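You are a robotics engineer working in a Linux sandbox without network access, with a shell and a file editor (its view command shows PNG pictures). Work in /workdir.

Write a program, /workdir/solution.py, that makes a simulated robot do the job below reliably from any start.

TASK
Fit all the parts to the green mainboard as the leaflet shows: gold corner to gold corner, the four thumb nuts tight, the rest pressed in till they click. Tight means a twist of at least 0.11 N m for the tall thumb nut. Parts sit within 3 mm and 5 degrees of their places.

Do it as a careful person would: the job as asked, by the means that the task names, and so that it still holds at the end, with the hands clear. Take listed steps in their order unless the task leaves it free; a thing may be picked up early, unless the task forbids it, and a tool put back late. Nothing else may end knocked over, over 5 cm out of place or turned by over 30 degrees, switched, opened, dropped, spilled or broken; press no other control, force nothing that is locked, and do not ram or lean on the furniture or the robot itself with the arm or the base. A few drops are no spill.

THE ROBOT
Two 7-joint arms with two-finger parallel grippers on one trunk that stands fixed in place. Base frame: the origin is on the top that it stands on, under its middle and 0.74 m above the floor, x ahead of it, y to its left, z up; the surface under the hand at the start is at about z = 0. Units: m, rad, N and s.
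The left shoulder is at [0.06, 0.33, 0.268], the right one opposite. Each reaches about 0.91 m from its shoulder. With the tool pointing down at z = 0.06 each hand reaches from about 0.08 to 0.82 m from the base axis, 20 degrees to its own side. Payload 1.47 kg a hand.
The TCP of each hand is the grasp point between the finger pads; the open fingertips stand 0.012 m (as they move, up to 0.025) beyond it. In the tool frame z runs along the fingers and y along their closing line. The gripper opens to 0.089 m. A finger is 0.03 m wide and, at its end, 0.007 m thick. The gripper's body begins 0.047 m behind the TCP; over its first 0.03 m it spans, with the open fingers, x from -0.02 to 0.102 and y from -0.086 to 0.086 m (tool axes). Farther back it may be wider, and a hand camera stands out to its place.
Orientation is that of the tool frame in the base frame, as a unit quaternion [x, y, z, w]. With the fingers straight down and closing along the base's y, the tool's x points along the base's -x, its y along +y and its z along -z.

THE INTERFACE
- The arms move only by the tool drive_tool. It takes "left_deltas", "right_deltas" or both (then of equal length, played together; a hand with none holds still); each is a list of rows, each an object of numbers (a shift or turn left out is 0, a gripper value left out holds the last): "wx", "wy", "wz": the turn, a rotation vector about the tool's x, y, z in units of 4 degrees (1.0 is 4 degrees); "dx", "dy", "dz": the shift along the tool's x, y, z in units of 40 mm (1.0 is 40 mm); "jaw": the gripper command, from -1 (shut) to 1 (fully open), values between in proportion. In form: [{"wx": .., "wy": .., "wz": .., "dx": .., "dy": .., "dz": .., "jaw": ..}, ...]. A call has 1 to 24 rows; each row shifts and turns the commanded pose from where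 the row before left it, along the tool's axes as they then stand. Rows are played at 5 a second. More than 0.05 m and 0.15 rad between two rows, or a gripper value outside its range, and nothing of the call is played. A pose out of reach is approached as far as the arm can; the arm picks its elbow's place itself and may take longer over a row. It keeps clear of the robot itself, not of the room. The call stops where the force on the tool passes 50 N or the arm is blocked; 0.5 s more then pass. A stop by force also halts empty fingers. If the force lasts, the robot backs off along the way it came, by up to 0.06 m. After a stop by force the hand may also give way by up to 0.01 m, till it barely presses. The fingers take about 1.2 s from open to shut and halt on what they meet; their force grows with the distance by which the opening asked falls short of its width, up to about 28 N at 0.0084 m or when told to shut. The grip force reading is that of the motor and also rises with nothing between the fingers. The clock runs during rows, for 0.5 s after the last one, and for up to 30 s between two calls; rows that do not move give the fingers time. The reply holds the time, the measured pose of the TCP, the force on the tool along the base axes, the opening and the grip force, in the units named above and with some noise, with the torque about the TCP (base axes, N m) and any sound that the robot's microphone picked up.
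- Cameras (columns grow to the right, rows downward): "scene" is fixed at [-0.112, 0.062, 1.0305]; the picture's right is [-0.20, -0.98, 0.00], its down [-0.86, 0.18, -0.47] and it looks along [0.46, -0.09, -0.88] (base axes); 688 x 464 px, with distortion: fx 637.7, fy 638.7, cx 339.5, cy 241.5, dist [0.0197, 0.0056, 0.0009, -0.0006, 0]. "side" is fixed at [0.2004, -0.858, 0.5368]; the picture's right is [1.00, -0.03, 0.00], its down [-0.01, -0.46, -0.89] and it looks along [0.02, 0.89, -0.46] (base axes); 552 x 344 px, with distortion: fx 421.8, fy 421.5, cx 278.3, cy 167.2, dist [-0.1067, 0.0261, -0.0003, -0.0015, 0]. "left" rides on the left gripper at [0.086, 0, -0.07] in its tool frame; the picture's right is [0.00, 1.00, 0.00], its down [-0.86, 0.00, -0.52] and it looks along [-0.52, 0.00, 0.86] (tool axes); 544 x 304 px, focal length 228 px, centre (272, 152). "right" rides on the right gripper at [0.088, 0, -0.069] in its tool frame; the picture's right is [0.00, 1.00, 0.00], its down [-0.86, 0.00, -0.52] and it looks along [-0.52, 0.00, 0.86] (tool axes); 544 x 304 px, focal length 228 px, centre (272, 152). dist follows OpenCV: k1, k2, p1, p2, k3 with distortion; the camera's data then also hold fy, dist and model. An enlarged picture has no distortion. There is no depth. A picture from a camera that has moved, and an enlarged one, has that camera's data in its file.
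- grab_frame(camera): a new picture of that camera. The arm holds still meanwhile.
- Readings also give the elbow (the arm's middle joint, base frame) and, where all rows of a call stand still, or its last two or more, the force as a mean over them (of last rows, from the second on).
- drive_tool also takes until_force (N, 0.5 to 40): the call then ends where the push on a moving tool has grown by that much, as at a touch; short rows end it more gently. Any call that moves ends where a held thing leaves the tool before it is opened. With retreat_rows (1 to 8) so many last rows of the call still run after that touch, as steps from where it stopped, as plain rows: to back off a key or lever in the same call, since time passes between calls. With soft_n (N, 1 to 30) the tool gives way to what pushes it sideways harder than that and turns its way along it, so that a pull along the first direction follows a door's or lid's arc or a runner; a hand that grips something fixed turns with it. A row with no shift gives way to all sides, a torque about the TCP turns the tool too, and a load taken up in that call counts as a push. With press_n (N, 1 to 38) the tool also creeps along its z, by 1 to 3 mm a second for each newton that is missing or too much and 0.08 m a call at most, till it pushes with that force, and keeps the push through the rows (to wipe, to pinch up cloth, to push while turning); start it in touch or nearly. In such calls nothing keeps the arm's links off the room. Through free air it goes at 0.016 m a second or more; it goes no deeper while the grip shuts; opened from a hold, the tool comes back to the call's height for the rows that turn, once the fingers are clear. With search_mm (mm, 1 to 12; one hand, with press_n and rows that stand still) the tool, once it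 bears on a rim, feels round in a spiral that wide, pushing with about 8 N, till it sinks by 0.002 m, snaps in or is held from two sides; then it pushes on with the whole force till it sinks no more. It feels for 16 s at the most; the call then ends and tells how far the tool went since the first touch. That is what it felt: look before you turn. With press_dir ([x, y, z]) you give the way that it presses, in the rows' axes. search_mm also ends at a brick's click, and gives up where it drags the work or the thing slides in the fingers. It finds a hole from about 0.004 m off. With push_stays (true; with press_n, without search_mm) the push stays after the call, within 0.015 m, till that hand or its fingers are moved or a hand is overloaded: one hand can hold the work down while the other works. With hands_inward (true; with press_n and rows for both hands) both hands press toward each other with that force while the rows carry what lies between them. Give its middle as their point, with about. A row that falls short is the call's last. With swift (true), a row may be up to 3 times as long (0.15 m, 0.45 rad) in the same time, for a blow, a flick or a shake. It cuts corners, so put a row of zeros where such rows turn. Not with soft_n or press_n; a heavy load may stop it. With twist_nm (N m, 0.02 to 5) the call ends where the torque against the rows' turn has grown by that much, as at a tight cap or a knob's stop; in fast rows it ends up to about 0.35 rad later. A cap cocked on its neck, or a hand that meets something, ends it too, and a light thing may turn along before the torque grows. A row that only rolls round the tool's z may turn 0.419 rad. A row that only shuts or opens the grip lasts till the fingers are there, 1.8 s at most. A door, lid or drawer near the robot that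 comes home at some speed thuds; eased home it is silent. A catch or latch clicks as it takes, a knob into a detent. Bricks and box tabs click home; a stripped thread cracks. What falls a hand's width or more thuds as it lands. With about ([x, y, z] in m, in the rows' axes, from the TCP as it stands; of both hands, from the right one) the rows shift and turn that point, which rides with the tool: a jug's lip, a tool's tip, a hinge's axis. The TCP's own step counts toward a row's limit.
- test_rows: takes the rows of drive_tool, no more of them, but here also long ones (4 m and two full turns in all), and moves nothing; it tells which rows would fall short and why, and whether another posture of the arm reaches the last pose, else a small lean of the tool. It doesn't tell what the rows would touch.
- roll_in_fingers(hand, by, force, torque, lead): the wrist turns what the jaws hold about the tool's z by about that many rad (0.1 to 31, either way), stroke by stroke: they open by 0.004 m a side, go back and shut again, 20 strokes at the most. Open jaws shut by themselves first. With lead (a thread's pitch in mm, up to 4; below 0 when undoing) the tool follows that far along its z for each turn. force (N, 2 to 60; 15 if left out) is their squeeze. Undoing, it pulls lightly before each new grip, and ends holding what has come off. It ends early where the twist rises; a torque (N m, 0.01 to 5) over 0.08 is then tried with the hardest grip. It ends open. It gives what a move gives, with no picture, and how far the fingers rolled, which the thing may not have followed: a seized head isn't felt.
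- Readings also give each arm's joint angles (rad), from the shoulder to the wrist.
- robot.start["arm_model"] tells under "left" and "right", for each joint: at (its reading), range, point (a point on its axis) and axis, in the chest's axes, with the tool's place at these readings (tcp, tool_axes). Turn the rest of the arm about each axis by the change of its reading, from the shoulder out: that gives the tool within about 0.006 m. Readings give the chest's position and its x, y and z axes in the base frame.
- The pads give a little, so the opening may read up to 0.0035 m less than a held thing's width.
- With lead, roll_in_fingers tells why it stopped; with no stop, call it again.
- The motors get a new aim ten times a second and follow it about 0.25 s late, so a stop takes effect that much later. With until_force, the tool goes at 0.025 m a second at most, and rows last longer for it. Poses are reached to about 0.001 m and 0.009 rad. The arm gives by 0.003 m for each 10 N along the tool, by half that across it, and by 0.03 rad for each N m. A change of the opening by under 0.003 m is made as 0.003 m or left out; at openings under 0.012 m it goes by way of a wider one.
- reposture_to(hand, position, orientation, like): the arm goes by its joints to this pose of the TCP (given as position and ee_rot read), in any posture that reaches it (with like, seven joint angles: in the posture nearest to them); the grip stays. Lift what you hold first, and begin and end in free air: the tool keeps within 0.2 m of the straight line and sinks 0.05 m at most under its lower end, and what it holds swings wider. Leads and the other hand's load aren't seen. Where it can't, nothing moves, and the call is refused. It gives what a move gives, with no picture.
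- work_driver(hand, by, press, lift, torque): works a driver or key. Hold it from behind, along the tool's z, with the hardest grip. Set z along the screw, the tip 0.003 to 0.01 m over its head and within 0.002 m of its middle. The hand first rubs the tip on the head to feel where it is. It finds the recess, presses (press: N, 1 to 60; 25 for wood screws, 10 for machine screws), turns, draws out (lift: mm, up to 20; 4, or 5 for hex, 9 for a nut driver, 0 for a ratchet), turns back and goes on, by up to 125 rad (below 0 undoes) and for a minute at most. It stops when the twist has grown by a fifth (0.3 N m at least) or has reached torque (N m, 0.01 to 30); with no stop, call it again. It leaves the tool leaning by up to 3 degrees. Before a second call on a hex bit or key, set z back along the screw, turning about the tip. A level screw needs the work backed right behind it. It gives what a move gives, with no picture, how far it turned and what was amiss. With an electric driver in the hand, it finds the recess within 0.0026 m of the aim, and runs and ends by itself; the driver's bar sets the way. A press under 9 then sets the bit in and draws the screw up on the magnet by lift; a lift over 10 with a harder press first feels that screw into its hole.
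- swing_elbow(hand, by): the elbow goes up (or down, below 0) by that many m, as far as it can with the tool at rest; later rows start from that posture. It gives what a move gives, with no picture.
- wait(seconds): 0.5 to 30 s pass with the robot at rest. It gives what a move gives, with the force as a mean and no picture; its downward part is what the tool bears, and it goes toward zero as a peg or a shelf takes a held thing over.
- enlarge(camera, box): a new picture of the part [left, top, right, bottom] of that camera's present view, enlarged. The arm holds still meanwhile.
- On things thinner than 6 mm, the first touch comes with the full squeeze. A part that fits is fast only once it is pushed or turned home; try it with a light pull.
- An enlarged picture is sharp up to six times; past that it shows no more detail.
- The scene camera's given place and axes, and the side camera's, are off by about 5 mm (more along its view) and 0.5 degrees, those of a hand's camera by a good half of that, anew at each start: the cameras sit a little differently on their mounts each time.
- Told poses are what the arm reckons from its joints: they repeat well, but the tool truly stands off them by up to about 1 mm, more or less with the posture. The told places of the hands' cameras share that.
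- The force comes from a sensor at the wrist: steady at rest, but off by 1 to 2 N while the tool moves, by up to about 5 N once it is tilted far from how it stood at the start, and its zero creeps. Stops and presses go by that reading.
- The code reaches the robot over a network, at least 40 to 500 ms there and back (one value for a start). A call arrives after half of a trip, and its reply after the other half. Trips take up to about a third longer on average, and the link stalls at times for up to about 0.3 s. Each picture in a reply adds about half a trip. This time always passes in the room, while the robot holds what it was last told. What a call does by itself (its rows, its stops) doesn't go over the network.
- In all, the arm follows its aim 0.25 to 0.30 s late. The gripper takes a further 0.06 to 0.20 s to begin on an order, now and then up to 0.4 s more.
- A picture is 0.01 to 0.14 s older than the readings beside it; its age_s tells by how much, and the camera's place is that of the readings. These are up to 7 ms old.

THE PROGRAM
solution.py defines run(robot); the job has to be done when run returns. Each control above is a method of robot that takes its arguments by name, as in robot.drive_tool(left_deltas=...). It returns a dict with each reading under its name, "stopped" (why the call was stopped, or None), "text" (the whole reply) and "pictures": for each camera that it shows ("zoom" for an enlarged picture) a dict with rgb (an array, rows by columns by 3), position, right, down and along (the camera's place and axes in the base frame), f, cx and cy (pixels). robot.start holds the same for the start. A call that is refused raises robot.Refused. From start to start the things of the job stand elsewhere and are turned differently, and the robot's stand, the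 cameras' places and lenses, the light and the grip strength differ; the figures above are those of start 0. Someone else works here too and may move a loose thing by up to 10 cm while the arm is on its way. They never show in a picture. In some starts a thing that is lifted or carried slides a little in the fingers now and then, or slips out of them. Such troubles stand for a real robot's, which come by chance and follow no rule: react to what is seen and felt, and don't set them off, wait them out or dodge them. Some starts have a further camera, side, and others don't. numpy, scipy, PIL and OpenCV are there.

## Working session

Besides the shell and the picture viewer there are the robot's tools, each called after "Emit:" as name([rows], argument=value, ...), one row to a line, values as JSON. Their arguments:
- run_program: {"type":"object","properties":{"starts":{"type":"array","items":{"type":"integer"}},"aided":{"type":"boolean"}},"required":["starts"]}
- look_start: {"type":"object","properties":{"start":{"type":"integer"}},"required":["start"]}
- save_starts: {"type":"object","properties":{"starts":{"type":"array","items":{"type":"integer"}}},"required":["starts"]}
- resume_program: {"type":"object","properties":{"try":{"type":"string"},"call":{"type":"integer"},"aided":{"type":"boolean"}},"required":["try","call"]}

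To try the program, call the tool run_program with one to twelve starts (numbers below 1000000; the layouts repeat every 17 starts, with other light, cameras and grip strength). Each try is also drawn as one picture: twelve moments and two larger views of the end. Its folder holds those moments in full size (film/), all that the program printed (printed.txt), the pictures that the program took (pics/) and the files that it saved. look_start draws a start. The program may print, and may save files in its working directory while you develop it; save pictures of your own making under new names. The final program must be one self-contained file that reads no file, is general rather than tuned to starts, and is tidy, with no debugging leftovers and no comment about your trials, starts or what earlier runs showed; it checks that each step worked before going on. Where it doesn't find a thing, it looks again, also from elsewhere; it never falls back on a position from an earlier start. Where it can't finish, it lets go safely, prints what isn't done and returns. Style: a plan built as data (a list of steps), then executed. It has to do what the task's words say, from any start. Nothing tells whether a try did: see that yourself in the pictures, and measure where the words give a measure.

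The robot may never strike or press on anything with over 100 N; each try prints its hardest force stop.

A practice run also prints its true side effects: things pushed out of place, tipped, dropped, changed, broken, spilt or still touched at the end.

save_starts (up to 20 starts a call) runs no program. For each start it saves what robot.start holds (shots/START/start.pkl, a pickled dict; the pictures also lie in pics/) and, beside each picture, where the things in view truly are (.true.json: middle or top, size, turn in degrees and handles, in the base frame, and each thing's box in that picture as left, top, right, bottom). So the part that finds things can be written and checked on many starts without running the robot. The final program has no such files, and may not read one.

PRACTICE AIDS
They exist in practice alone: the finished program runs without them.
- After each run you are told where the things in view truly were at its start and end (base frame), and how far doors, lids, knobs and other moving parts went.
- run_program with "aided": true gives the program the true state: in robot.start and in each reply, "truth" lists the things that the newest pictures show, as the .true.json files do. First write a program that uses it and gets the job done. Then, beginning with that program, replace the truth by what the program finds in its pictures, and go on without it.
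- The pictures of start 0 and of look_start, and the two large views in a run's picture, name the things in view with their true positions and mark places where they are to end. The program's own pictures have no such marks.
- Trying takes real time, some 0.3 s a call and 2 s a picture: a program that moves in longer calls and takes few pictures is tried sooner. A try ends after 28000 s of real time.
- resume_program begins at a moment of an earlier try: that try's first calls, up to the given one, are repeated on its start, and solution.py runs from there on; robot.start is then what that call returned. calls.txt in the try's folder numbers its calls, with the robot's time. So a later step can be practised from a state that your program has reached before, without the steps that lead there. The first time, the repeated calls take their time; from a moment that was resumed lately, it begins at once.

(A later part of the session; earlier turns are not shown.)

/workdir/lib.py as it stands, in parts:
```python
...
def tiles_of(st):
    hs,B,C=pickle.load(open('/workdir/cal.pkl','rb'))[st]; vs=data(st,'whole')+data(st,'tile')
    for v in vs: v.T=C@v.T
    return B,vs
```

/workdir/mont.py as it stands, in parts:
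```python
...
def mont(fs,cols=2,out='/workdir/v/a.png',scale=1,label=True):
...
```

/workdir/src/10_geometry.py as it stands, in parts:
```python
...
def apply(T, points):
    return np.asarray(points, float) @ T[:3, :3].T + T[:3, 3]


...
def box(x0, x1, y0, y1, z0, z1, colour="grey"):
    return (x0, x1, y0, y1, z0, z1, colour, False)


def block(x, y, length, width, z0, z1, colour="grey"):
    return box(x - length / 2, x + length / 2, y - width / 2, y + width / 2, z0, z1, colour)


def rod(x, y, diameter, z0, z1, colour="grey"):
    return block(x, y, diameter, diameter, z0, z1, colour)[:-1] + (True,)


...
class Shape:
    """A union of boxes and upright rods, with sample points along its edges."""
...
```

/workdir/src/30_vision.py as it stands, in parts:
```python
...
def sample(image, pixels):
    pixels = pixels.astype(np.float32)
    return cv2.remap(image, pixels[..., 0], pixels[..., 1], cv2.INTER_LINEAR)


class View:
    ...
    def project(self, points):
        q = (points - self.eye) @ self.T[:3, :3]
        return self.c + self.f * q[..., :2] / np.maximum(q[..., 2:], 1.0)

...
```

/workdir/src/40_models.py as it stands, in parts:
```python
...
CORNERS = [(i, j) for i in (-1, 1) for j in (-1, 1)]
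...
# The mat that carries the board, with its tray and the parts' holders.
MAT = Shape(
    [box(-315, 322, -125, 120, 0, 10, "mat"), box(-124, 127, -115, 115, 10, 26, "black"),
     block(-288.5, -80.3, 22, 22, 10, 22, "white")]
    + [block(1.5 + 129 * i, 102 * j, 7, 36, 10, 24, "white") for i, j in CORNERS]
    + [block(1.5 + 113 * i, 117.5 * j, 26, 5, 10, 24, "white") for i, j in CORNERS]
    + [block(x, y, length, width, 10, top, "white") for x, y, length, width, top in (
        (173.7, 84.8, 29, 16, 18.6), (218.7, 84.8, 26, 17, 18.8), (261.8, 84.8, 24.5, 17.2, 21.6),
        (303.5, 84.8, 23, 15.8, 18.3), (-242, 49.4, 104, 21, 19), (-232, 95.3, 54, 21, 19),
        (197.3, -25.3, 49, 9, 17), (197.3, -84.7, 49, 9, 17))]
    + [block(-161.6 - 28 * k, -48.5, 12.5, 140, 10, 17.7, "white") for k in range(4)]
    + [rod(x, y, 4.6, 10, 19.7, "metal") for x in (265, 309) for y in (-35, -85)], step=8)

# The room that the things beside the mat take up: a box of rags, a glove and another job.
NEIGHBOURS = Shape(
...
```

```bash
cd /workdir && cat src/50_hands.py src/60_looking.py src/62_survey.py
```

```text
# ---------------------------------------------------------------------------
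# What is known of the bench, and moving the hands over it
# ---------------------------------------------------------------------------

CLEARANCE = 14.0
WALL = 700.0
JOINT_WEIGHTS = np.array([1.0, 1.0, 0.7, 0.7, 0.35, 0.35, 0.2])


class Setback(Exception):
    """Something did not go as planned, and the step has to be taken up afresh."""


@dataclass(eq=False)
class Part:
    kind: Kind
    pose: np.ndarray
    step: Step = None

    @property
    def centre(self):
        return apply(self.pose, self.kind.shape.centre)


class Bench:
    """The robot's last readings, and the things that have been seen on the bench."""

    def __init__(self, robot):
        self.robot, self.reply = robot, robot.start
        self.board = None
        self.camera_error = np.eye(4)
        self.fixtures = [(TRUNK, np.eye(4))]
        self.parts = []
        self.hands = [Hand(self, side) for side in SIDES]
        self.rng = np.random.default_rng(0)

    def call(self, control, **arguments):
        try:
            reply = getattr(self.robot, control)(**arguments)
        except self.robot.Refused as refusal:
            raise Setback(f"the robot refused {control}: {refusal}") from None
        self.reply = {**self.reply, **reply}
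        for hand in self.hands:
            if hand.held:
                hand.held.pose = hand.pose @ hand.hold
        return reply

    def things(self, but=()):
        return self.fixtures + [(p.kind.body, p.pose) for p in self.parts if p not in but]

    def gap(self, shape, T, but=(), enough=6.0):
        """The distance of a posed shape from the bench and all on it, up to enough."""
        return min(apply(T, shape.wire)[:, 2].min(), enough,
                   *(gap(shape, T, *thing, enough) for thing in self.things(but)))

    def nearness(self, points, enough, but=()):
        """Each point's distance from the bench and all on it, up to enough."""
        result = np.minimum(np.minimum(points[..., 2], WALL - points[..., 0]), enough)
        flat = points.reshape(-1, 3)
        low, high = flat.min(0) - np.max(enough), flat.max(0) + np.max(enough)
        for shape, T in self.things(but):
            centre = apply(T, shape.centre)
            if np.linalg.norm(centre - np.clip(centre, low, high)) < shape.radius:
                result = np.minimum(result, shape.nearness(apply(inverse(T), points), enough))
        return result


def apart(centres, radii, other_centres, other_radii):
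    """For each set of spheres, its least distance from the other spheres."""
    squares = (dot(centres, centres)[..., None] + dot(other_centres, other_centres)[..., None, :]
               - 2 * centres @ other_centres.swapaxes(-1, -2))
    return (np.sqrt(np.abs(squares)) - radii[:, None] - other_radii).min((-1, -2))


class Hand:
    """One arm with its gripper and camera. Its aim is the pose that it was last told."""

    def __init__(self, bench, side):
        self.bench, self.side = bench, side
        self.bias = np.zeros(3)
        self.camera_error = np.eye(4)
        self.held, self.hold, self.span = None, None, 0.0
        self.aim = self.pose

    def reading(self, name):
        return np.array(self.bench.reply[f"{self.side}_{name}"], float)

    @property
    def other(self):
        return self.bench.hands[1 - SIDES.index(self.side)]

    @property
    def pose(self):
        return pose(Rotation.from_quat(self.reading("ee_rot")).as_matrix(),
                    1000 * self.reading("position") + self.bias)

    @property
    def joints(self):
        return self.reading("joint angles")

    @property
    def width(self):
        return 1000 * float(self.reading("grip_width"))

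    def balls(self, joints, with_tool=True):
        """Centres and radii of spheres round the arm, its gripper and what that holds."""
        frames = link_poses(self.side, joints)
        links = frames[..., ARM_BALLS[:, 0].astype(int), :3, :]
        centres = (links[..., :3] @ ARM_BALLS[:, 1:4, None])[..., 0] + links[..., 3]
        if not with_tool:
            return centres, ARM_BALLS[:, 4]
        rows = gripper(self.width).balls
        if self.held:
            load = self.held.kind.body.balls
            rows = np.vstack([rows, np.c_[apply(self.hold, load[:, :3]), load[:, 3]]])
        tool = rows[:, :3] @ frames[..., 6, :3, :3].swapaxes(-1, -2) + frames[..., 6, None, :3, 3]
        return np.concatenate([centres, tool], -2), np.r_[ARM_BALLS[:, 4], rows[:, 3]]

    def clearance(self, joints, with_tool=True, partner=None):
        """How much room each posture leaves; partner is the other arm's spheres."""
        centres, radii = self.balls(joints, with_tool)
        free = slice(UPPER_ARM.stop - 2, None)
        room = self.bench.nearness(centres[:, free], radii[free] + 2 * CLEARANCE, [self.held])
        room = np.minimum((room - radii[free]).min(1), apart(
            centres[:, WRIST], radii[WRIST], centres[:, UPPER_ARM], radii[UPPER_ARM]))
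        return np.minimum(room, apart(centres, radii, *(partner or self.other.balls(self.other.joints))))

    def posture(self, T, near=None, with_tool=True, partner=None, room=CLEARANCE / 2):
        """The best free posture that puts the tool at T, and its cost; None if there is none."""
        q = postures(self.side, shift(*-self.bias) @ T, 90, 0.15)
        start = self.joints if near is None else near
        cost = strain(q) + (0.04 if near is None else 6.0) * (((q - start) * JOINT_WEIGHTS) ** 2).sum(1)
        best = np.argsort(cost)[:30:2]
        if not len(best):
            return None
        free = self.clearance(q[best], with_tool, partner)
        cost = np.where(free > room, cost[best] + np.maximum(1.5 * CLEARANCE - free, 0) / 40, np.inf)
        return (q[best[cost.argmin()]], cost.min()) if cost.min() < 8 else None

    def route(self, goal):
        """Postures that lead clear of everything from the present one to the goal."""
        start = self.joints
        ends = link_poses(self.side, np.array([start, goal]))[:, 6]
        slack = self.clearance(np.array([start, goal])) - 1

        def passable(a, b):
            way = np.linspace(a, b, 4 + int(45 * np.abs((b - a) * JOINT_WEIGHTS).sum()))
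            tool = link_poses(self.side, way)[:, 6]
            gone = np.linalg.norm(tool[:, None, :3, 3] - ends[:, :3, 3], axis=-1)
            return (self.clearance(way) > np.minimum(CLEARANCE, (slack + 0.12 * gone).min(1))).all()

        if passable(start, goal):
            return [goal]
        nodes = [start, goal]
        for q, T in ((start, ends[0]), (goal, ends[1])):
            for move in ((0, 0, 40), (0, 0, 100), (0, 0, 200), -70 * T[:3, 2], (-80, 0, 60)):
                found = self.posture(shift(*move) @ T, near=q)
                nodes += [found[0]] if found else []
        blends = self.bench.rng.random((120, 1)) * (goal - start) + start + self.bench.rng.normal(
            (0, -0.3, 0, 0, 0, 0, 0), 0.35, (120, 7))
        blends = blends[((blends > JOINT_LOW + 0.1) & (blends < JOINT_HIGH - 0.1)).all(1)]
        nodes = np.vstack([nodes, blends[self.clearance(blends) > CLEARANCE][:24] if len(blends) else blends])
        lengths = np.linalg.norm((nodes[:, None] - nodes) * JOINT_WEIGHTS, axis=-1) + 0.3
        lengths[0, 1] = lengths[1, 0] = 0
        checked = set()
        for _ in range(120):
            before = dijkstra(lengths, indices=1, return_predecessors=True)[1]
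            path = [0]
            while before[path[-1]] >= 0:
                path.append(before[path[-1]])
            if len(path) == 1:
                break
            for edge in zip(path, path[1:]):
                if edge not in checked and not passable(*nodes[list(edge)]):
                    lengths[edge] = lengths[edge[::-1]] = 0
                    break
                checked.add(edge)
            else:
                return list(nodes[path[1:]])
        raise Setback(f"no free way for the {self.side} arm")

    def swing(self, goal, T=None):
        """Go straight by the joints, in stretches that keep the tool near its line."""
        way = np.linspace(self.joints, goal, 15)
        tool = link_poses(self.side, way)[:, 6]
        p = tool[:, :3, 3]
        if (np.linalg.norm(p - np.linspace(p[0], p[-1], 15), axis=1).max() > 110
                or p[:, 2].min() < min(p[0, 2], p[-1, 2]) - 25
                or np.abs((goal - way[0])[:6]).max() > 1.7):
            self.swing(way[7])
            return self.swing(goal, T)
        told = tool[-1] if T is None else shift(*-self.bias) @ T
        reply = self.bench.call(
            "reposture_to", hand=self.side, position=(told[:3, 3] / 1000).tolist(),
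            orientation=Rotation.from_matrix(told[:3, :3]).as_quat().tolist(), like=goal.tolist())
        self.settle(reply, shift(*self.bias) @ told)
        if reply["stopped"]:
            raise Setback(f"the {self.side} arm was stopped: {reply['stopped']}")

    def travel(self, T, joints):
        """Go through free air to the pose T, in the given posture."""
        *via, last = self.route(joints)
        for q in via:
            self.swing(q)
        self.swing(last, T)

    def settle(self, reply, aim):
        """Note where a move has left the hand, and whether it still has its load."""
        self.aim = self.pose if reply["stopped"] else aim
        log(self, reply, aim)  # DEV
        if self.held and ("left the tool" in (reply["stopped"] or "") or self.width < 0.5 * self.span):
            name, self.held = self.held.kind.name, None
            raise Setback(f"the {name} slipped out of the fingers")

    def slide(self, T, step=12.0, rest=2, **options):
        """Move the tool along a straight line to T."""
        twist = rotvec(self.aim[:3, :3].T @ T[:3, :3])
        way = T[:3, 3] - self.aim[:3, 3]
        count = max(min(np.linalg.norm(way) / step, 24 - rest), np.linalg.norm(twist) / 0.05, 1)
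        count = min(int(np.ceil(count)), 24 - rest)
        rows, R = [], self.aim[:3, :3]
        for _ in range(count):
            values = np.r_[R.T @ way / 40, np.degrees(twist) / 4] / count
            rows.append(dict(zip(("dx", "dy", "dz", "wx", "wy", "wz"), values.tolist())))
            R = R @ Rotation.from_rotvec(twist / count).as_matrix()
        reply = self.bench.call("drive_tool", **{f"{self.side}_deltas": rows + [{}] * rest}, **options)
        self.settle(reply, T)
        return reply

    def set_opening(self, width):
        jaw = float(np.clip(2 * width / FULL_OPENING - 1, -1, 1))
        self.settle(self.bench.call("drive_tool", **{f"{self.side}_deltas": [{"jaw": jaw}]}), self.aim)

    def stand_by(self, partner=None):
        """Take the arm out of the way, to its own side."""
        s = 1 if self.side == "left" else -1
        for x, y, z, yaw in ((340, 420, 380, 20), (190, 600, 400, 65), (40, 640, 400, 95)):
            T = shift(x, s * y, z) @ turn(Z, s * yaw) @ turn(X, 180)
            found = self.posture(T, partner=partner, room=2 * CLEARANCE - 1)
            if found:
                return None if distance(self.pose, T) < 20 else self.travel(T, found[0])
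        raise Setback(f"no place for the {self.side} arm to wait")
# ---------------------------------------------------------------------------
# Taking pictures
# ---------------------------------------------------------------------------

def camera_view(picture, error=np.eye(4), bias=(0, 0, 0)):
    R = Rotation.from_matrix(np.stack([picture[k] for k in ("right", "down", "along")], 1))
    T = pose(R.as_matrix(), 1000 * np.array(picture["position"]) + bias)
    return View(picture["rgb"], T @ error, picture["f"], picture["cx"], picture["cy"])


def screens(bench, but=()):
    """All that can stand in the way of a camera."""
    return bench.things(but) + [(gripper(hand.width), hand.pose) for hand in bench.hands]


def photograph(bench, hand, point=None, size=None):
    """An enlarged picture that is size high at the point, by a hand's camera or from above."""
    name = hand.side if hand else "scene"
    error, bias = (hand.camera_error, hand.bias) if hand else (bench.camera_error, np.zeros(3))
    whole = camera_view(bench.robot.start["pictures"][name], error)
    if hand:
        whole.T = hand.pose @ LENS @ error
    corner, extent = np.zeros(2), whole.size.astype(float)
    if point is not None:
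        extent *= np.clip(size * whole.scale(point) / extent[1], 1 / 6, 1)
        corner = np.clip(whole.project(point) - extent / 2, 0, whole.size - extent)
    bounds = np.floor(10 * np.r_[corner, corner + extent]) / 10
    reply = bench.call("enlarge", camera=name, box=bounds.tolist())
    view = camera_view(reply["pictures"]["zoom"], error, bias)
    view.screens = [(gripper(h.width) if h is not hand else fingers(h.width), h.pose)
                    for h in bench.hands]
    view.tool = hand.pose if hand else None
    return view


def look(hand, target, size, earlier=(), slant=25, but=()):
    """Move the hand's camera to where it sees the target points best, and take a picture.

    The line of sight is to lean by about slant degrees and to differ from the earlier views'.
    """
    bench, point = hand.bench, target.mean(0)
    reach = max(175.0, 1.6 * size)
    off_axis = 34 - np.degrees(np.arctan(size / 2 / reach))
    sight = np.array([-np.sin(np.radians(off_axis)), 0, np.cos(np.radians(off_axis))])
    in_tool = LENS[:3, 3] + reach * sight
    near = [(shape, inverse(T)) for shape, T
            in bench.things(but) + [(gripper(hand.other.width), hand.other.pose)]
            if np.linalg.norm(apply(T, shape.centre) - point) < shape.radius + reach]
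    options = []
    for azimuth, lean in itertools.product(range(0, 360, 30), (12, 25, 40, 55, 70)):
        R = rotation(Z, azimuth + bench.rng.uniform(-5, 5)) @ rotation(Y, lean - off_axis) @ rotation(X, 180)
        overlap = max([R @ sight @ unit(point - view.eye) for view in earlier], default=0)
        options.append((abs(lean - slant) / 25 + max(55 - np.degrees(np.arccos(overlap)), 0) / 9,
                        pose(R, point - R @ in_tool)))
    best = (np.inf, None, None)
    for cost, T in sorted(options, key=lambda option: option[0]):
        found = cost + 0.1 < best[0] and hand.posture(T, room=CLEARANCE)
        if found and cost + found[1] < best[0]:
            eye = apply(T, LENS[:3, 3])
            lifted = target + 2 * unit(eye - target)
            hidden = np.any([shape.hides(apply(back, lifted), apply(back, eye)) for shape, back in near], 0)
            best = min(best, (cost + found[1] + 7 * hidden.mean(), T, found[0]), key=lambda b: b[0])
    if best[1] is None:
        raise Setback(f"the {hand.side} camera cannot get a view")
    hand.travel(*best[1:])
    return photograph(bench, hand, point, size)
# ---------------------------------------------------------------------------
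# Finding the board, and squaring the cameras up with it
# ---------------------------------------------------------------------------

def board_from_above(view):
    """The pose of the board in a picture of the whole bench, or None."""
    chart = Chart(view, (330, 0, PCB_TOP), 520, 3.0)
    _, T = chart.search(BOARD, [shift(330) @ turn(Z, a) for a in range(0, 360, 4)], detail=200)[0]
    T = fit(BOARD, T, [view], (10, 10, 0.01, 0.01, 0.01, 3), (4, 3, 2, 1.5), most=600)
    edges, colours, seen = judge(BOARD, T, [view])
    return T if edges > 0.4 and colours > 0.35 and seen > 0.8 else None


def looked_at(view, z):
    return view.cast(view.eye + view.T[:3, :3] @ np.r_[(view.size / 2 - view.c) / view.f, 1], z)


def board_in(view, guess, near):
    """The pose of the board as one picture has it; near tells that the guess is close."""
    point = looked_at(view, PCB_TOP)
    if not near:
        guess = Chart(view, point, 130, 1.5).search(BOARD, [guess], detail=500)[0][1]
    return fit(BOARD, guess, [view], (4, 4, 6, 0.6, 0.6, 0.6),
               (3, 2, 1.2, 0.8, 0.5, 0.3)[2 * near:], pivot=pose(None, point), most=900)


def square_up(shots, board):
    """From each hand's pictures of the board: its camera's error, its bias, and the board's pose."""
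    def unpack(x):
        return ([(step_pose(v[:6]), v[6:]) for v in x[:18].reshape(2, 9)],
                board @ step_pose([x[18], x[19], 0, 0, 0, x[20]]))

    def correction(x, k, view):
        error, bias = unpack(x)[0][k]
        return shift(*bias) @ view.T @ error @ inverse(view.T)

    def misses(x):
        rows = [x[:18] / np.tile([3, 3, 3, 0.008, 0.008, 0.008, 0.6, 0.6, 0.45], 2)]
        for (k, view), T, point in zip(views, seen, points):
            D = correction(x, k, view) @ T @ inverse(unpack(x)[1])
            rows.append(np.r_[(apply(D, point) - point) / 0.3, rotvec(D[:3, :3]) / 0.002])
        return np.concatenate(rows)

    views = [(k, view) for k, own in enumerate(shots) for view in own]
    points = [looked_at(view, PCB_TOP) for _, view in views]
    x = np.zeros(21)
    for near in (False, True, True):
        seen = [board_in(view, inverse(correction(x, k, view)) @ unpack(x)[1], near) for k, view in views]
        x = least_squares(misses, x, loss="soft_l1", x_scale="jac").x
    say('CAL', np.sqrt((misses(x)[18:].reshape(-1,6)**2).mean(0))*[.3,.3,.3,.115,.115,.115], x[6:9], x[15:18], x[:3], x[9:12])  # DEV
    if np.median(np.abs(misses(x))) > 1.5:
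        raise Setback("the hand cameras' pictures of the board do not agree")
    return unpack(x)
```

```bash
cd /workdir && for f in build.py lib.py fake.py t_dry.py dev/devlog.py dev/cap1.py t_cal.py t_m.py t_board.py truth.py geo.py lg.sh; do echo "#### $f"; cat $f; done
```

```text
#### build.py
"""build.py [final] [extra dev files...]"""
import sys,glob,re
args=sys.argv[1:]; final='final' in args
parts=[open(f).read() for f in sorted(glob.glob('/workdir/src/*.py'))]
if final:
    s='\n\n'.join(parts); s=''.join(l for l in s.splitlines(True) if not l.rstrip().endswith('# DEV'))
else:
    s='\n\n'.join(parts[:2]+[open('/workdir/dev/devlog.py').read()]+parts[2:]+[open(f).read() for f in args])
open('/workdir/solution.py','w').write(s); compile(s,'solution.py','exec'); print(len(s.splitlines()),'lines')
#### lib.py
import glob,pickle,os,sys,time
os.environ.setdefault('LOGF','/workdir/v/log.txt')
_fs=sorted(glob.glob('/workdir/src/*.py'))
for _f in _fs[:2]+['/workdir/dev/devlog.py']+_fs[2:]: exec(compile(open(_f).read(),_f,'exec'))
from mont import mont
import geo,truth
WB=np.array([[0,1,0],[-1,0,0],[0,0,1.]])
def boardof(st): return pose(WB,geo.off(st%17)*1000+[320,60,0])
def overlay(v,items,gamma=0.75,r=10):
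    im=np.ascontiguousarray((255*(v.rgb[:,:,::-1]/255)**gamma).astype(np.uint8))
    for it in items:
        sh,T=it[:2]; col=it[2] if len(it)>2 else (0,0,255)
        pp,t,w=sh.outline(apply(inverse(T),v.eye),it[3] if len(it)>3 else 500)
        for p in v.project(apply(T,pp)):
            if np.abs(p).max()<2000: cv2.circle(im,(int(p[0]*16),int(p[1]*16)),r,col,-1,cv2.LINE_AA,4)
    return im

def ldv(f):
    d=pickle.load(open(f,'rb')); v=View(d['rgb'],d['T'],d['f'],*d['c']); v.tool=d['tool']; v.d=d; v.name=os.path.basename(f)[:-4]
    v.screens=[(fingers(w) if v.tool is not None and distance(P,v.tool)<1 else gripper(w),P) for w,P in d['hands']]
    return v
def data(st,pat,run='01[12]'): return [ldv(f) for f in sorted(glob.glob(f'/workdir/runs/{run}_start{st}/*_{pat}.pkl'))]
def tiles_of(st):
    hs,B,C=pickle.load(open('/workdir/cal.pkl','rb'))[st]; vs=data(st,'whole')+data(st,'tile')
    for v in vs: v.T=C@v.T
    return B,vs
#### fake.py
"""kinematic stand-in for the robot, for dry runs"""
exec(open("/workdir/lib.py").read())
class Fake:
    class Refused(Exception): pass
    def __init__(s,st):
        s.start=dict(geo.start(st)); s.start['truth']=truth.things(st); s.q={h:np.array(s.start[h+'_joint angles']) for h in SIDES}; s.w={h:88.7 for h in SIDES}; s.t=0; s.n=0
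    def rep(s,**k):
        r=dict(stopped=None,text='',clock=s.t,truth=s.start['truth'],pictures={}); s.n+=1
        for h in SIDES:
            T=link_poses(h,s.q[h])[6]; r.update({h+'_position':T[:3,3]/1000,h+'_ee_rot':Rotation.from_matrix(T[:3,:3]).as_quat(),h+'_joint angles':s.q[h],h+'_grip_width':s.w[h]/1000,h+'_wrist_force':[0,0,0]})
        r.update(k); return r
    def reposture_to(s,hand,position,orientation,like):
        s.t+=1.2+np.abs(s.q[hand]-like).max()*1.5; s.q[hand]=np.array(like); return s.rep()
    def drive_tool(s,**k):
        for h in SIDES:
            if h+'_deltas' in k:
                T=link_poses(h,s.q[h])[6]
                for r in k[h+'_deltas']:
                    T=T@step_pose(np.array([r.get(n,0) for n in ('dx','dy','dz','wx','wy','wz')])*[40,40,40,*np.radians([4,4,4])]); s.t+=.2
                    if 'jaw' in r: s.w[h]=(r['jaw']+1)*44.5
                q=postures(h,T,720,0.02); s.q[h]=q[((q-s.q[h])**2).sum(1).argmin()]
        return s.rep()
    def enlarge(s,camera,box):
        c=dict(s.start['pictures'][camera])
        if camera in SIDES:
            T=link_poses(camera,s.q[camera])[6]@LENS; c.update(position=T[:3,3]/1000,right=T[:3,0],down=T[:3,1],along=T[:3,2])
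        return s.rep(pictures={'zoom':c})
#### t_dry.py
exec(open('fake.py').read()); exec(open('dev/cap1.py').read())
def keep(*a): pass
for st in (0,1,2,10,12,14):
    t=time.time(); f=Fake(st); run(f); print(st,f.n,time.time()-t)
#### dev/devlog.py
import pickle,time,os,traceback
np.set_printoptions(precision=2,suppress=True,linewidth=220)
LOGS=[None]; BB=[None]; NN=[0]
def say(*a):
    if LOGS[0] is None: LOGS[0]=open(os.environ.get('LOGF','log.txt'),'w')
    c=BB[0].reply.get('clock',0) if BB[0] else 0
    print(f'[{c:.0f}|{time.process_time():.0f}]',*a,file=LOGS[0]); LOGS[0].flush()
def bf(T):
    B=BB[0].board if BB[0] and BB[0].board is not None else np.eye(4)
    M=inverse(B)@T; return f'{M[:3,3].round(1)} r{np.degrees(rotvec(M[:3,:3])).round(1)}'
def log(hand,reply,aim):
    BB[0]=hand.bench; P=hand.pose
    extra=[l for l in reply['text'].split('\n') if l and not l.startswith(('clock','left_','right_','chest','left joints','right joints','stopped'))]
    st=(reply['stopped'] or '').replace('the force on the tool changed by as much as was asked','TOUCH').split(';')[0]
    B=hand.bench.board if hand.bench.board is not None else np.eye(4)
    say('   .',hand.side[0],apply(inverse(B),P[:3,3]).round(1),'e',(B[:3,:3].T@(P[:3,3]-aim[:3,3])).round(1),f'{angle_between(P,aim):.1f}','F',hand.reading('wrist_force'),f'w{hand.width:.1f}','q',hand.joints.round(1),st,'|'.join(extra))
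def keep(tag,obj):
    NN[0]+=1; pickle.dump(obj,open(f'{NN[0]:03d}_{tag}.pkl','wb'))
#### dev/cap1.py
def dump(tag,v,**k): keep(tag,dict(rgb=v.rgb,T=v.T,f=v.f,c=v.c,tool=v.tool,hands=[(h.width,h.pose) for h in BB[0].hands],**k))
def run(robot):
    b=Bench(robot); BB[0]=b
    c=min((t['centre'] for t in robot.start['truth'] if t['name']=='red memory stick'),key=lambda c:c[1])
    B=b.board=pose(np.array([[0,1,0],[-1,0,0],[0,0,1.]]),[320+round((c[0]-0.272)*20)*50,60+round((c[1]-0.222)*20)*50,0])
    dump('first',photograph(b,None),B=B,truth=b.reply['truth'])
    for h in b.hands: h.slide(shift(0,0,max(0,400-h.pose[2,3]))@h.aim,step=30,rest=0)
    b.fixtures+=[(BOARD,B),(MAT,B),(NEIGHBOURS,B),(Shape([box(-320,320,130,400,0,90),box(-320,320,180,400,0,180),box(-320,320,230,400,0,270),box(-330,330,-120,120,0,60)]),B)]
    for h in b.hands: h.stand_by()
    dump('whole',photograph(b,None),B=B,truth=b.reply['truth'])
    for x in (-260,0,260):
        for y in (-100,100): dump('tile',photograph(b,None,apply(B,(x,y,10)),260))
    for h in b.hands:
        vs=[]
        for size,slant,at in ((250,15,(0,0)),(130,40,(30,-20)),(130,25,(0,50)),(130,40,(30,-20)),(130,25,(0,0))):
            try:
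                vs.append(look(h,apply(B,[(*at,45)])-[0,0,0],size,vs,slant)); dump('cal_'+h.side,vs[-1])
            except Setback as e: say('SETBACK',e); print(e)
        h.stand_by()
    print('clock',b.reply['clock'],'cpu',time.process_time())
#### t_cal.py
exec(open('lib.py').read())
CAL={}
say=lambda *a: print(*a[1:],end=' ')
for st in range(17,34):
    t=time.time(); w=data(st,'whole')[0]; B=w.d['B']
    B0=board_from_above(w)
    hs,Bf=square_up([data(st,'cal_'+h) for h in SIDES],B0); D=inverse(B)@Bf
    tiles=data(st,'tile')
    S=fit(BOARD,B0,[w,tiles[2],tiles[3]],(5,5,10,.6,.6,.6),(2,1.2,.8,.5),most=900)
    C=Bf@inverse(S)
    for v in tiles: v.T=C@v.T
    M=inverse(Bf)@fit(MAT,Bf,tiles,(2,2,.1,.01,.01,.01),(2,1.2,.8,.5),most=900)
    CAL[st]=(hs,Bf,C)
    print(st,'B',D[:2,3],np.degrees(rotvec(D[:3,:3]))[2].round(2),'mat',M[:2,3],f'{time.time()-t:.0f}s')
pickle.dump(CAL,open('cal.pkl','wb'))
#### t_m.py
exec(open('lib.py').read())
HOLD=Shape([s for s in MAT.solids if abs(s[0]+s[1])/2>140 and s[6]!='mat'],step=2)
TRAY=Shape([s for s in MAT.solids if abs(s[0]+s[1])/2<140 and s[6]!='mat'],step=2)
SLAB=Shape(MAT.solids[:1],step=4)
for nm,sh in (('hold',HOLD),('tray',TRAY),('slab',SLAB)):
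    r=[]
    for st in range(17,34):
        B,vs=tiles_of(st); r.append((inverse(B)@fit(sh,B,vs[1:],(2,2,.01,.001,.001,.001),(1.5,1.2,.8,.5),most=1500))[:2,3])
    print(nm,np.median(r,0),np.std(r,0))
B,vs=tiles_of(23); mont([overlay(v,[(HOLD,B,(0,0,255),3000),(TRAY,B,(0,255,0),3000),(SLAB,B,(0,255,255)),(TRUNK,np.eye(4),(255,0,255),9000),(NEIGHBOURS,B,(255,255,0),5000)],r=6) for v in (vs[1],vs[3],vs[5],vs[6])],2)
#### t_board.py
exec(open('lib.py').read())
ims=[]
for st in range(17,34):
    v=data(st,'whole')[0]; B=v.d['B']; t=time.time()
    ch=Chart(v,(330,0,28),520,3.0)
    res=ch.search(BOARD,[shift(330,0,0)@turn(Z,a) for a in range(0,360,4)],detail=200)
    T=res[0][1]; t1=time.time()-t
    T=fit(BOARD,T,[v],(10,10,1,.1,.1,3),(4,3,2,1.5),most=600)
    D=inverse(B)@T
    alt=[s for s,P in res if angle_between(P,T)>15][0]
    print(st,f'{res[0][0]:.2f} {alt:.2f}',D[:3,3],np.degrees(rotvec(D[:3,:3])),np.array(judge(BOARD,T,[v])),f'{t1:.1f} {time.time()-t:.1f}')
#### truth.py
import json,glob,sys
def things(i):
    out=[]
    for f in sorted(glob.glob(f'shots/{i}/pics/*.true.json')):
        for t in json.load(open(f))['things']:
            if not any(o['name']==t['name'] and o['centre']==t['centre'] for o in out): out.append(t)
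    return out
if __name__=='__main__':
    names={}
    for i in range(17):
        for t in things(i): names.setdefault(t['name'],[]).append((i,t))
    for n,l in names.items():
        print(n,l[0][1]['size'], set(k for _,t in l for k in t))
        if n=='red memory stick': l=l[::4]
        for i,t in l: print('  ',i,t['centre'],t['yaw'],t['tilt'],t['foot_top_z'])
#### geo.py
import numpy as np, cv2, pickle
from truth import things
def project(c,P):
    P=np.asarray(P,float); d=P-c['position']; z=d@c['along']
    x=(d@c['right'])/z; y=(d@c['down'])/z
    if 'dist' in c:
        k1,k2,p1,p2,k3=c['dist']; r2=x*x+y*y; g=1+k1*r2+k2*r2*r2+k3*r2**3
        x,y=x*g+2*p1*x*y+p2*(r2+2*x*x),y*g+p1*(r2+2*y*y)+2*p2*x*y
    return np.stack([c['cx']+c['f']*x,c['cy']+c.get('fy',c['f'])*y],-1)
def start(i): return pickle.load(open(f'/workdir/shots/{i}/start.pkl','rb'))
def off(i):
    t=[t for t in things(i) if t['name']=='red memory stick']; c=min((x['centre'] for x in t),key=lambda c:c[1])
    return np.array([round((c[0]-0.272)*20)/20,round((c[1]-0.222)*20)/20,0])
def ortho(c,x0,x1,y0,y1,z,res):
    xs=np.arange(x1,x0,-res); ys=np.arange(y1,y0,-res)
    X,Y=np.meshgrid(xs,ys,indexing='ij')
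    u=project(c,np.stack([X,Y,X*0+z],-1)).astype(np.float32)
    return cv2.remap(c['rgb'][:,:,::-1].copy(),u[...,0],u[...,1],cv2.INTER_LINEAR)
#### lg.sh
#!/bin/bash
sed 's/ q \[[^]]*\] stop/ stop/; s/stop=None//; s/stopped in row \([0-9]*\) ([a-z]* hand): the force on the tool changed by as much as was asked; the commanded pose now lies on the row.s line, as far along as the tool got/TOUCH/g; s/  */ /g; s/\[ /[/g; s/ \]/]/g; s/[a-z]* joints allow a turn about the tool.s z of: \[[^]]*\]//' "$1" | grep -v -E "^ TEXT *(\| TOUCH)?$"
```

View /workdir/start0/pics/000_scene.png

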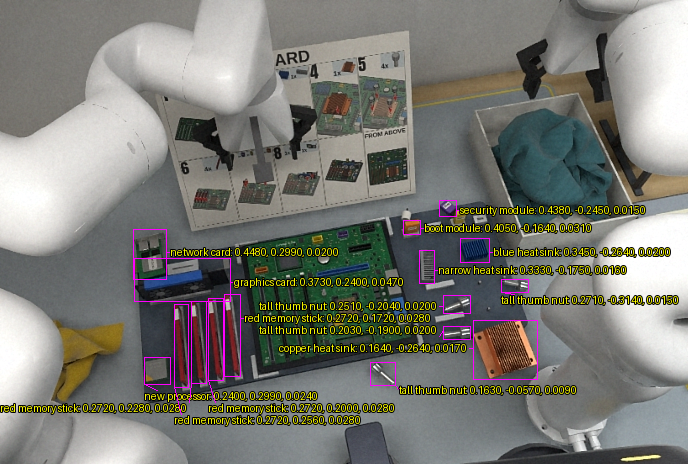

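```bash
cd /workdir && python3 - <<'E'
import re
s=open('src/40_models.py').read()
old=s[s.index('MAT = Shape('):s.index('# The room that the things beside')]
new='''MAT = Shape(
    [box(-316, 324, -125, 125, 0, 10, "mat"), box(-127, 130, -119, 119, 10, 26, "black"),
     block(-289.9, -79.7, 22, 22, 10, 22, "white")]
    + [block(1.5 + 135 * i, 108 * j, 7, 36, 10, 24, "white") for i, j in CORNERS]
    + [block(1.5 + 119 * i, 123.5 * j, 26, 5, 10, 24, "white") for i, j in CORNERS]
    + [block(x, y, length, width, 10, top, "white") for x, y, length, width, top in (
        (172.3, 85.4, 29, 16, 18.6), (217.3, 85.4, 26, 17, 18.8), (260.4, 85.4, 24.5, 17.2, 21.6),
        (302.1, 85.4, 23, 15.8, 18.3), (-243.4, 50, 104, 21, 19), (-233.4, 95.9, 54, 21, 19),
        (196, -24.7, 49, 9, 17), (196, -84.1, 49, 9, 17))]
    + [block(-163 - 28 * k, -48, 12.5, 140, 10, 17.7, "white") for k in range(4)]
    + [rod(x, y, 4.6, 10, 19.7, "metal") for x in (263.6, 307.6) for y in (-34.4, -84.4)], step=8)

'''
open('src/40_models.py','w').write(s.replace(old,new))
E
cat > t_v.py <<'E'
exec(open('lib.py').read())
def ortho(vs,B,x0,x1,y0,y1,z,res):
    xs=np.arange(x0,x1,res); ys=np.arange(y1,y0,-res); XX,YY=np.meshgrid(xs,ys)
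    P=apply(B,np.stack([XX,YY,0*XX+z],-1)); out=np.zeros(XX.shape+(3,),np.uint8)
    for v in vs:
        uv=v.project(P); m=((uv>1)&(uv<v.size-2)).all(-1); im=sample(v.rgb,uv); out[m]=im[m]
    return np.ascontiguousarray((255*(out[:,:,::-1]/255)**.8).astype(np.uint8))
if __name__=='__main__':
    ims=[]
    for st in map(int,sys.argv[1:]):
        B,vs=tiles_of(st); im=ortho(vs,B,-360,380,-215,200,12,0.8); cv2.putText(im,str(st%17),(5,25),0,.9,(0,0,255),2); ims.append(im)
    mont(ims,2)
E
cat mont.py; python3 t_v.py 17 18 19 20 21 22
```

```text
import sys,cv2,numpy as np,pickle,os
def load(f):
    if f.endswith('.pkl'): im=pickle.load(open(f,'rb'))['rgb'][:,:,::-1].copy()
    else: im=cv2.imread(f)
    return im
def mont(fs,cols=2,out='/workdir/v/a.png',scale=1,label=True):
    ims=[]
    for f in fs:
        im=load(f) if isinstance(f,str) else f
        if scale!=1: im=cv2.resize(im,None,fx=scale,fy=scale,interpolation=cv2.INTER_AREA if scale<1 else cv2.INTER_CUBIC)
        im=np.ascontiguousarray(im)
        if isinstance(f,str) and label: cv2.putText(im,os.path.basename(f)[:-4],(3,13),0,0.45,(0,255,255),1)
        ims.append(im)
    H=max(i.shape[0] for i in ims);W=max(i.shape[1] for i in ims)
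    rows=(len(ims)+cols-1)//cols
    o=np.zeros((H*rows,W*cols,3),np.uint8)
    for k,i in enumerate(ims): o[k//cols*H:k//cols*H+i.shape[0],k%cols*W:k%cols*W+i.shape[1]]=i
    cv2.imwrite(out,o)
if __name__=='__main__':
    mont(sys.argv[3:],int(sys.argv[1]),scale=float(sys.argv[2]))
```

View /workdir/v/a.png

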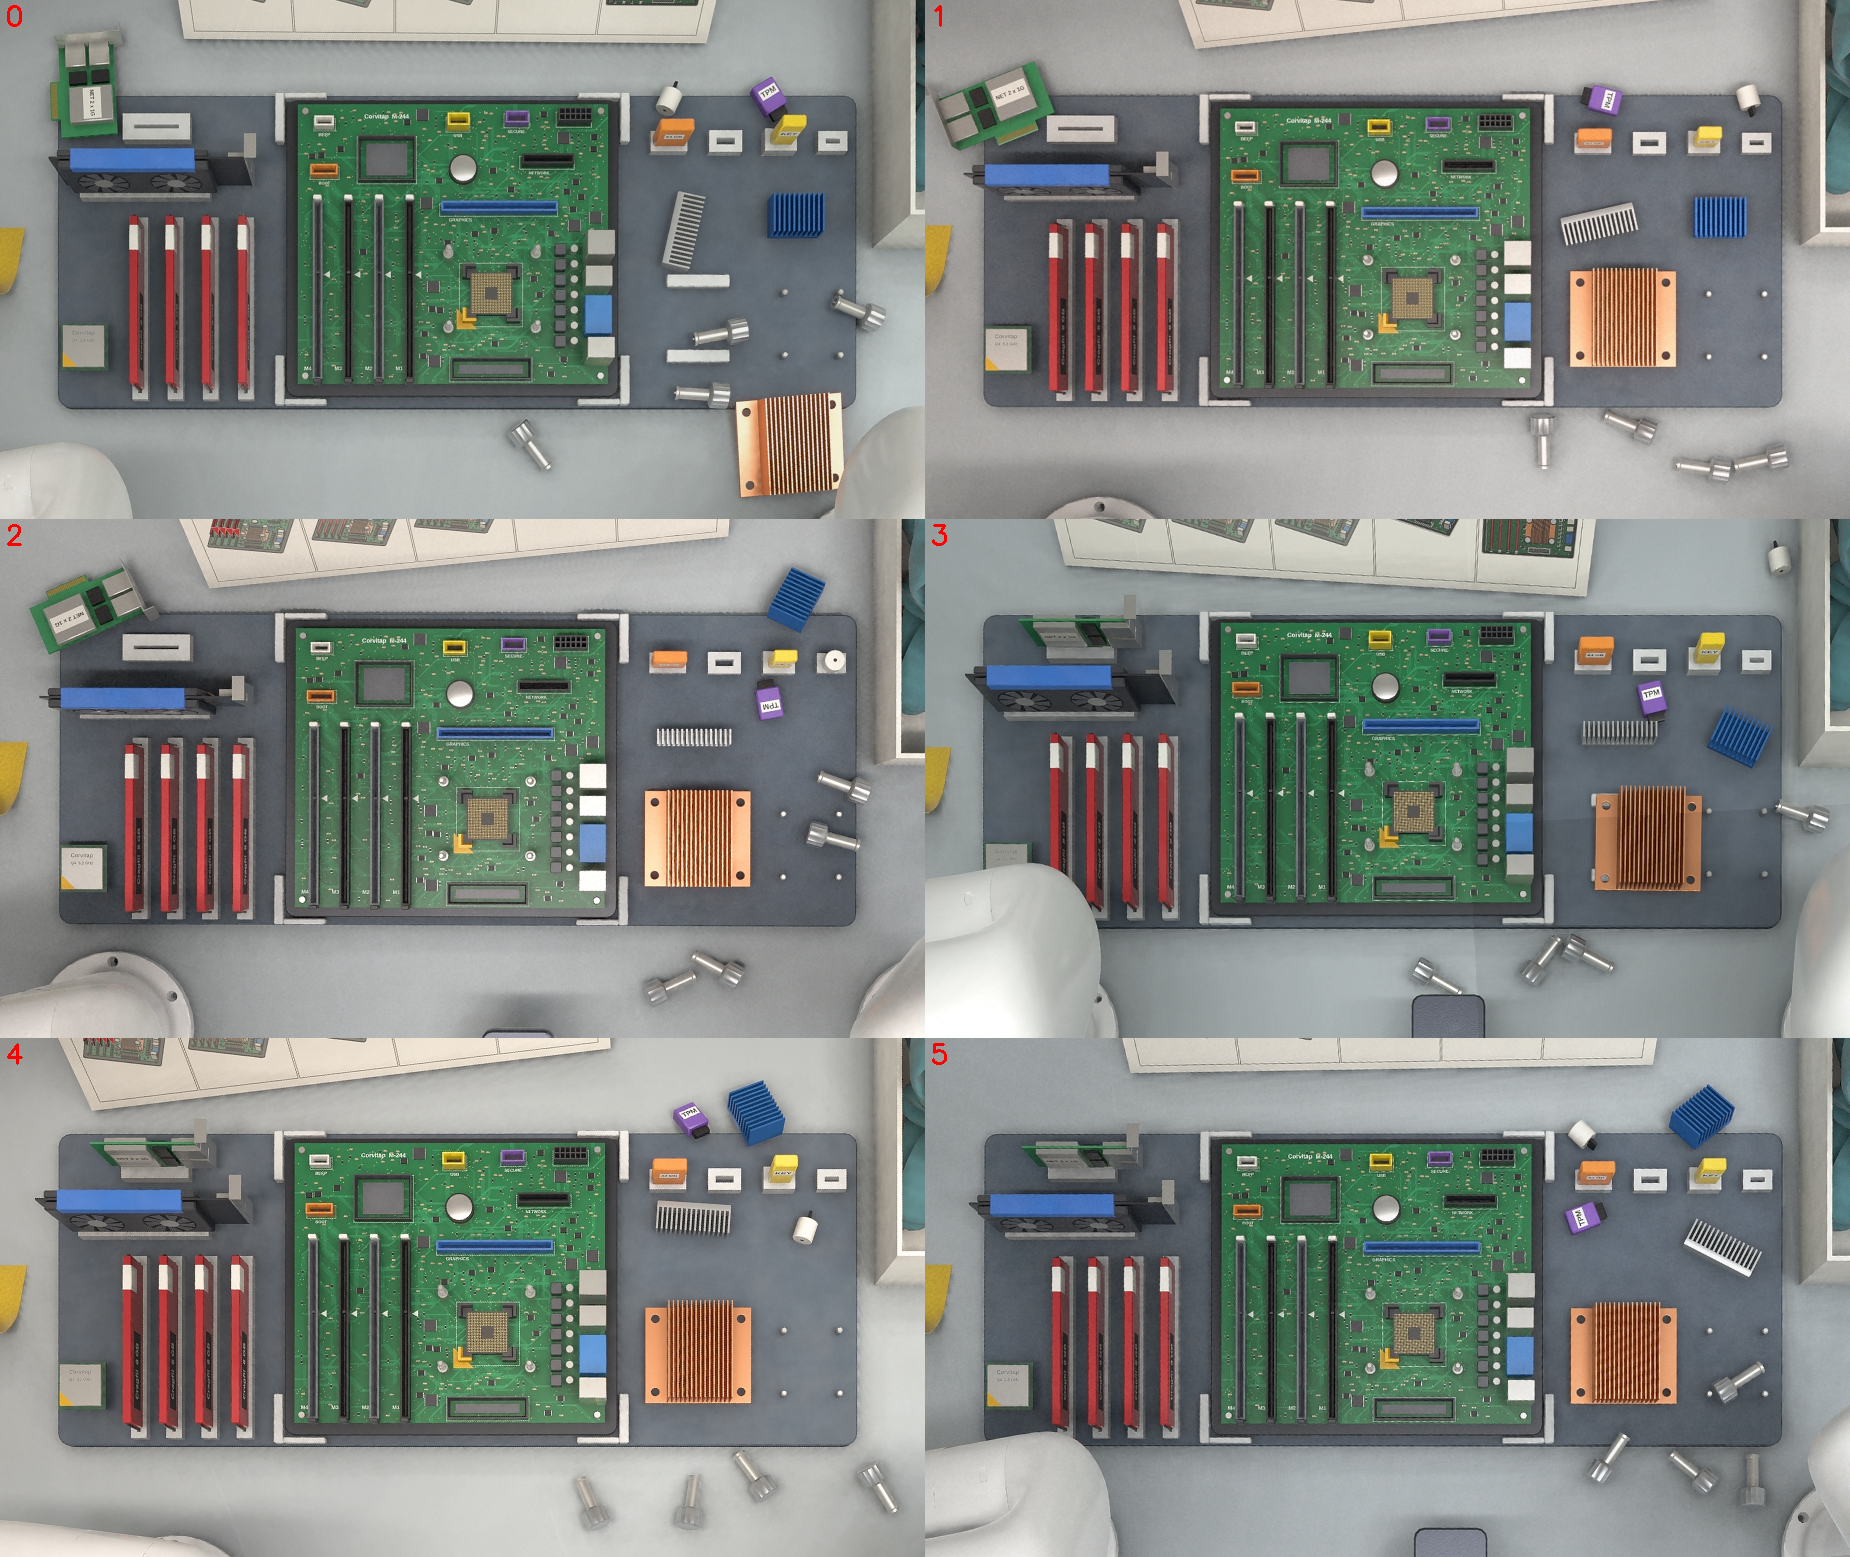

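```bash
cd /workdir && python3 t_v.py 23 24 25 26 27 28 && cp v/a.png v/b.png && python3 t_v.py 29 30 31 32 33
```

```text
(no output)
```

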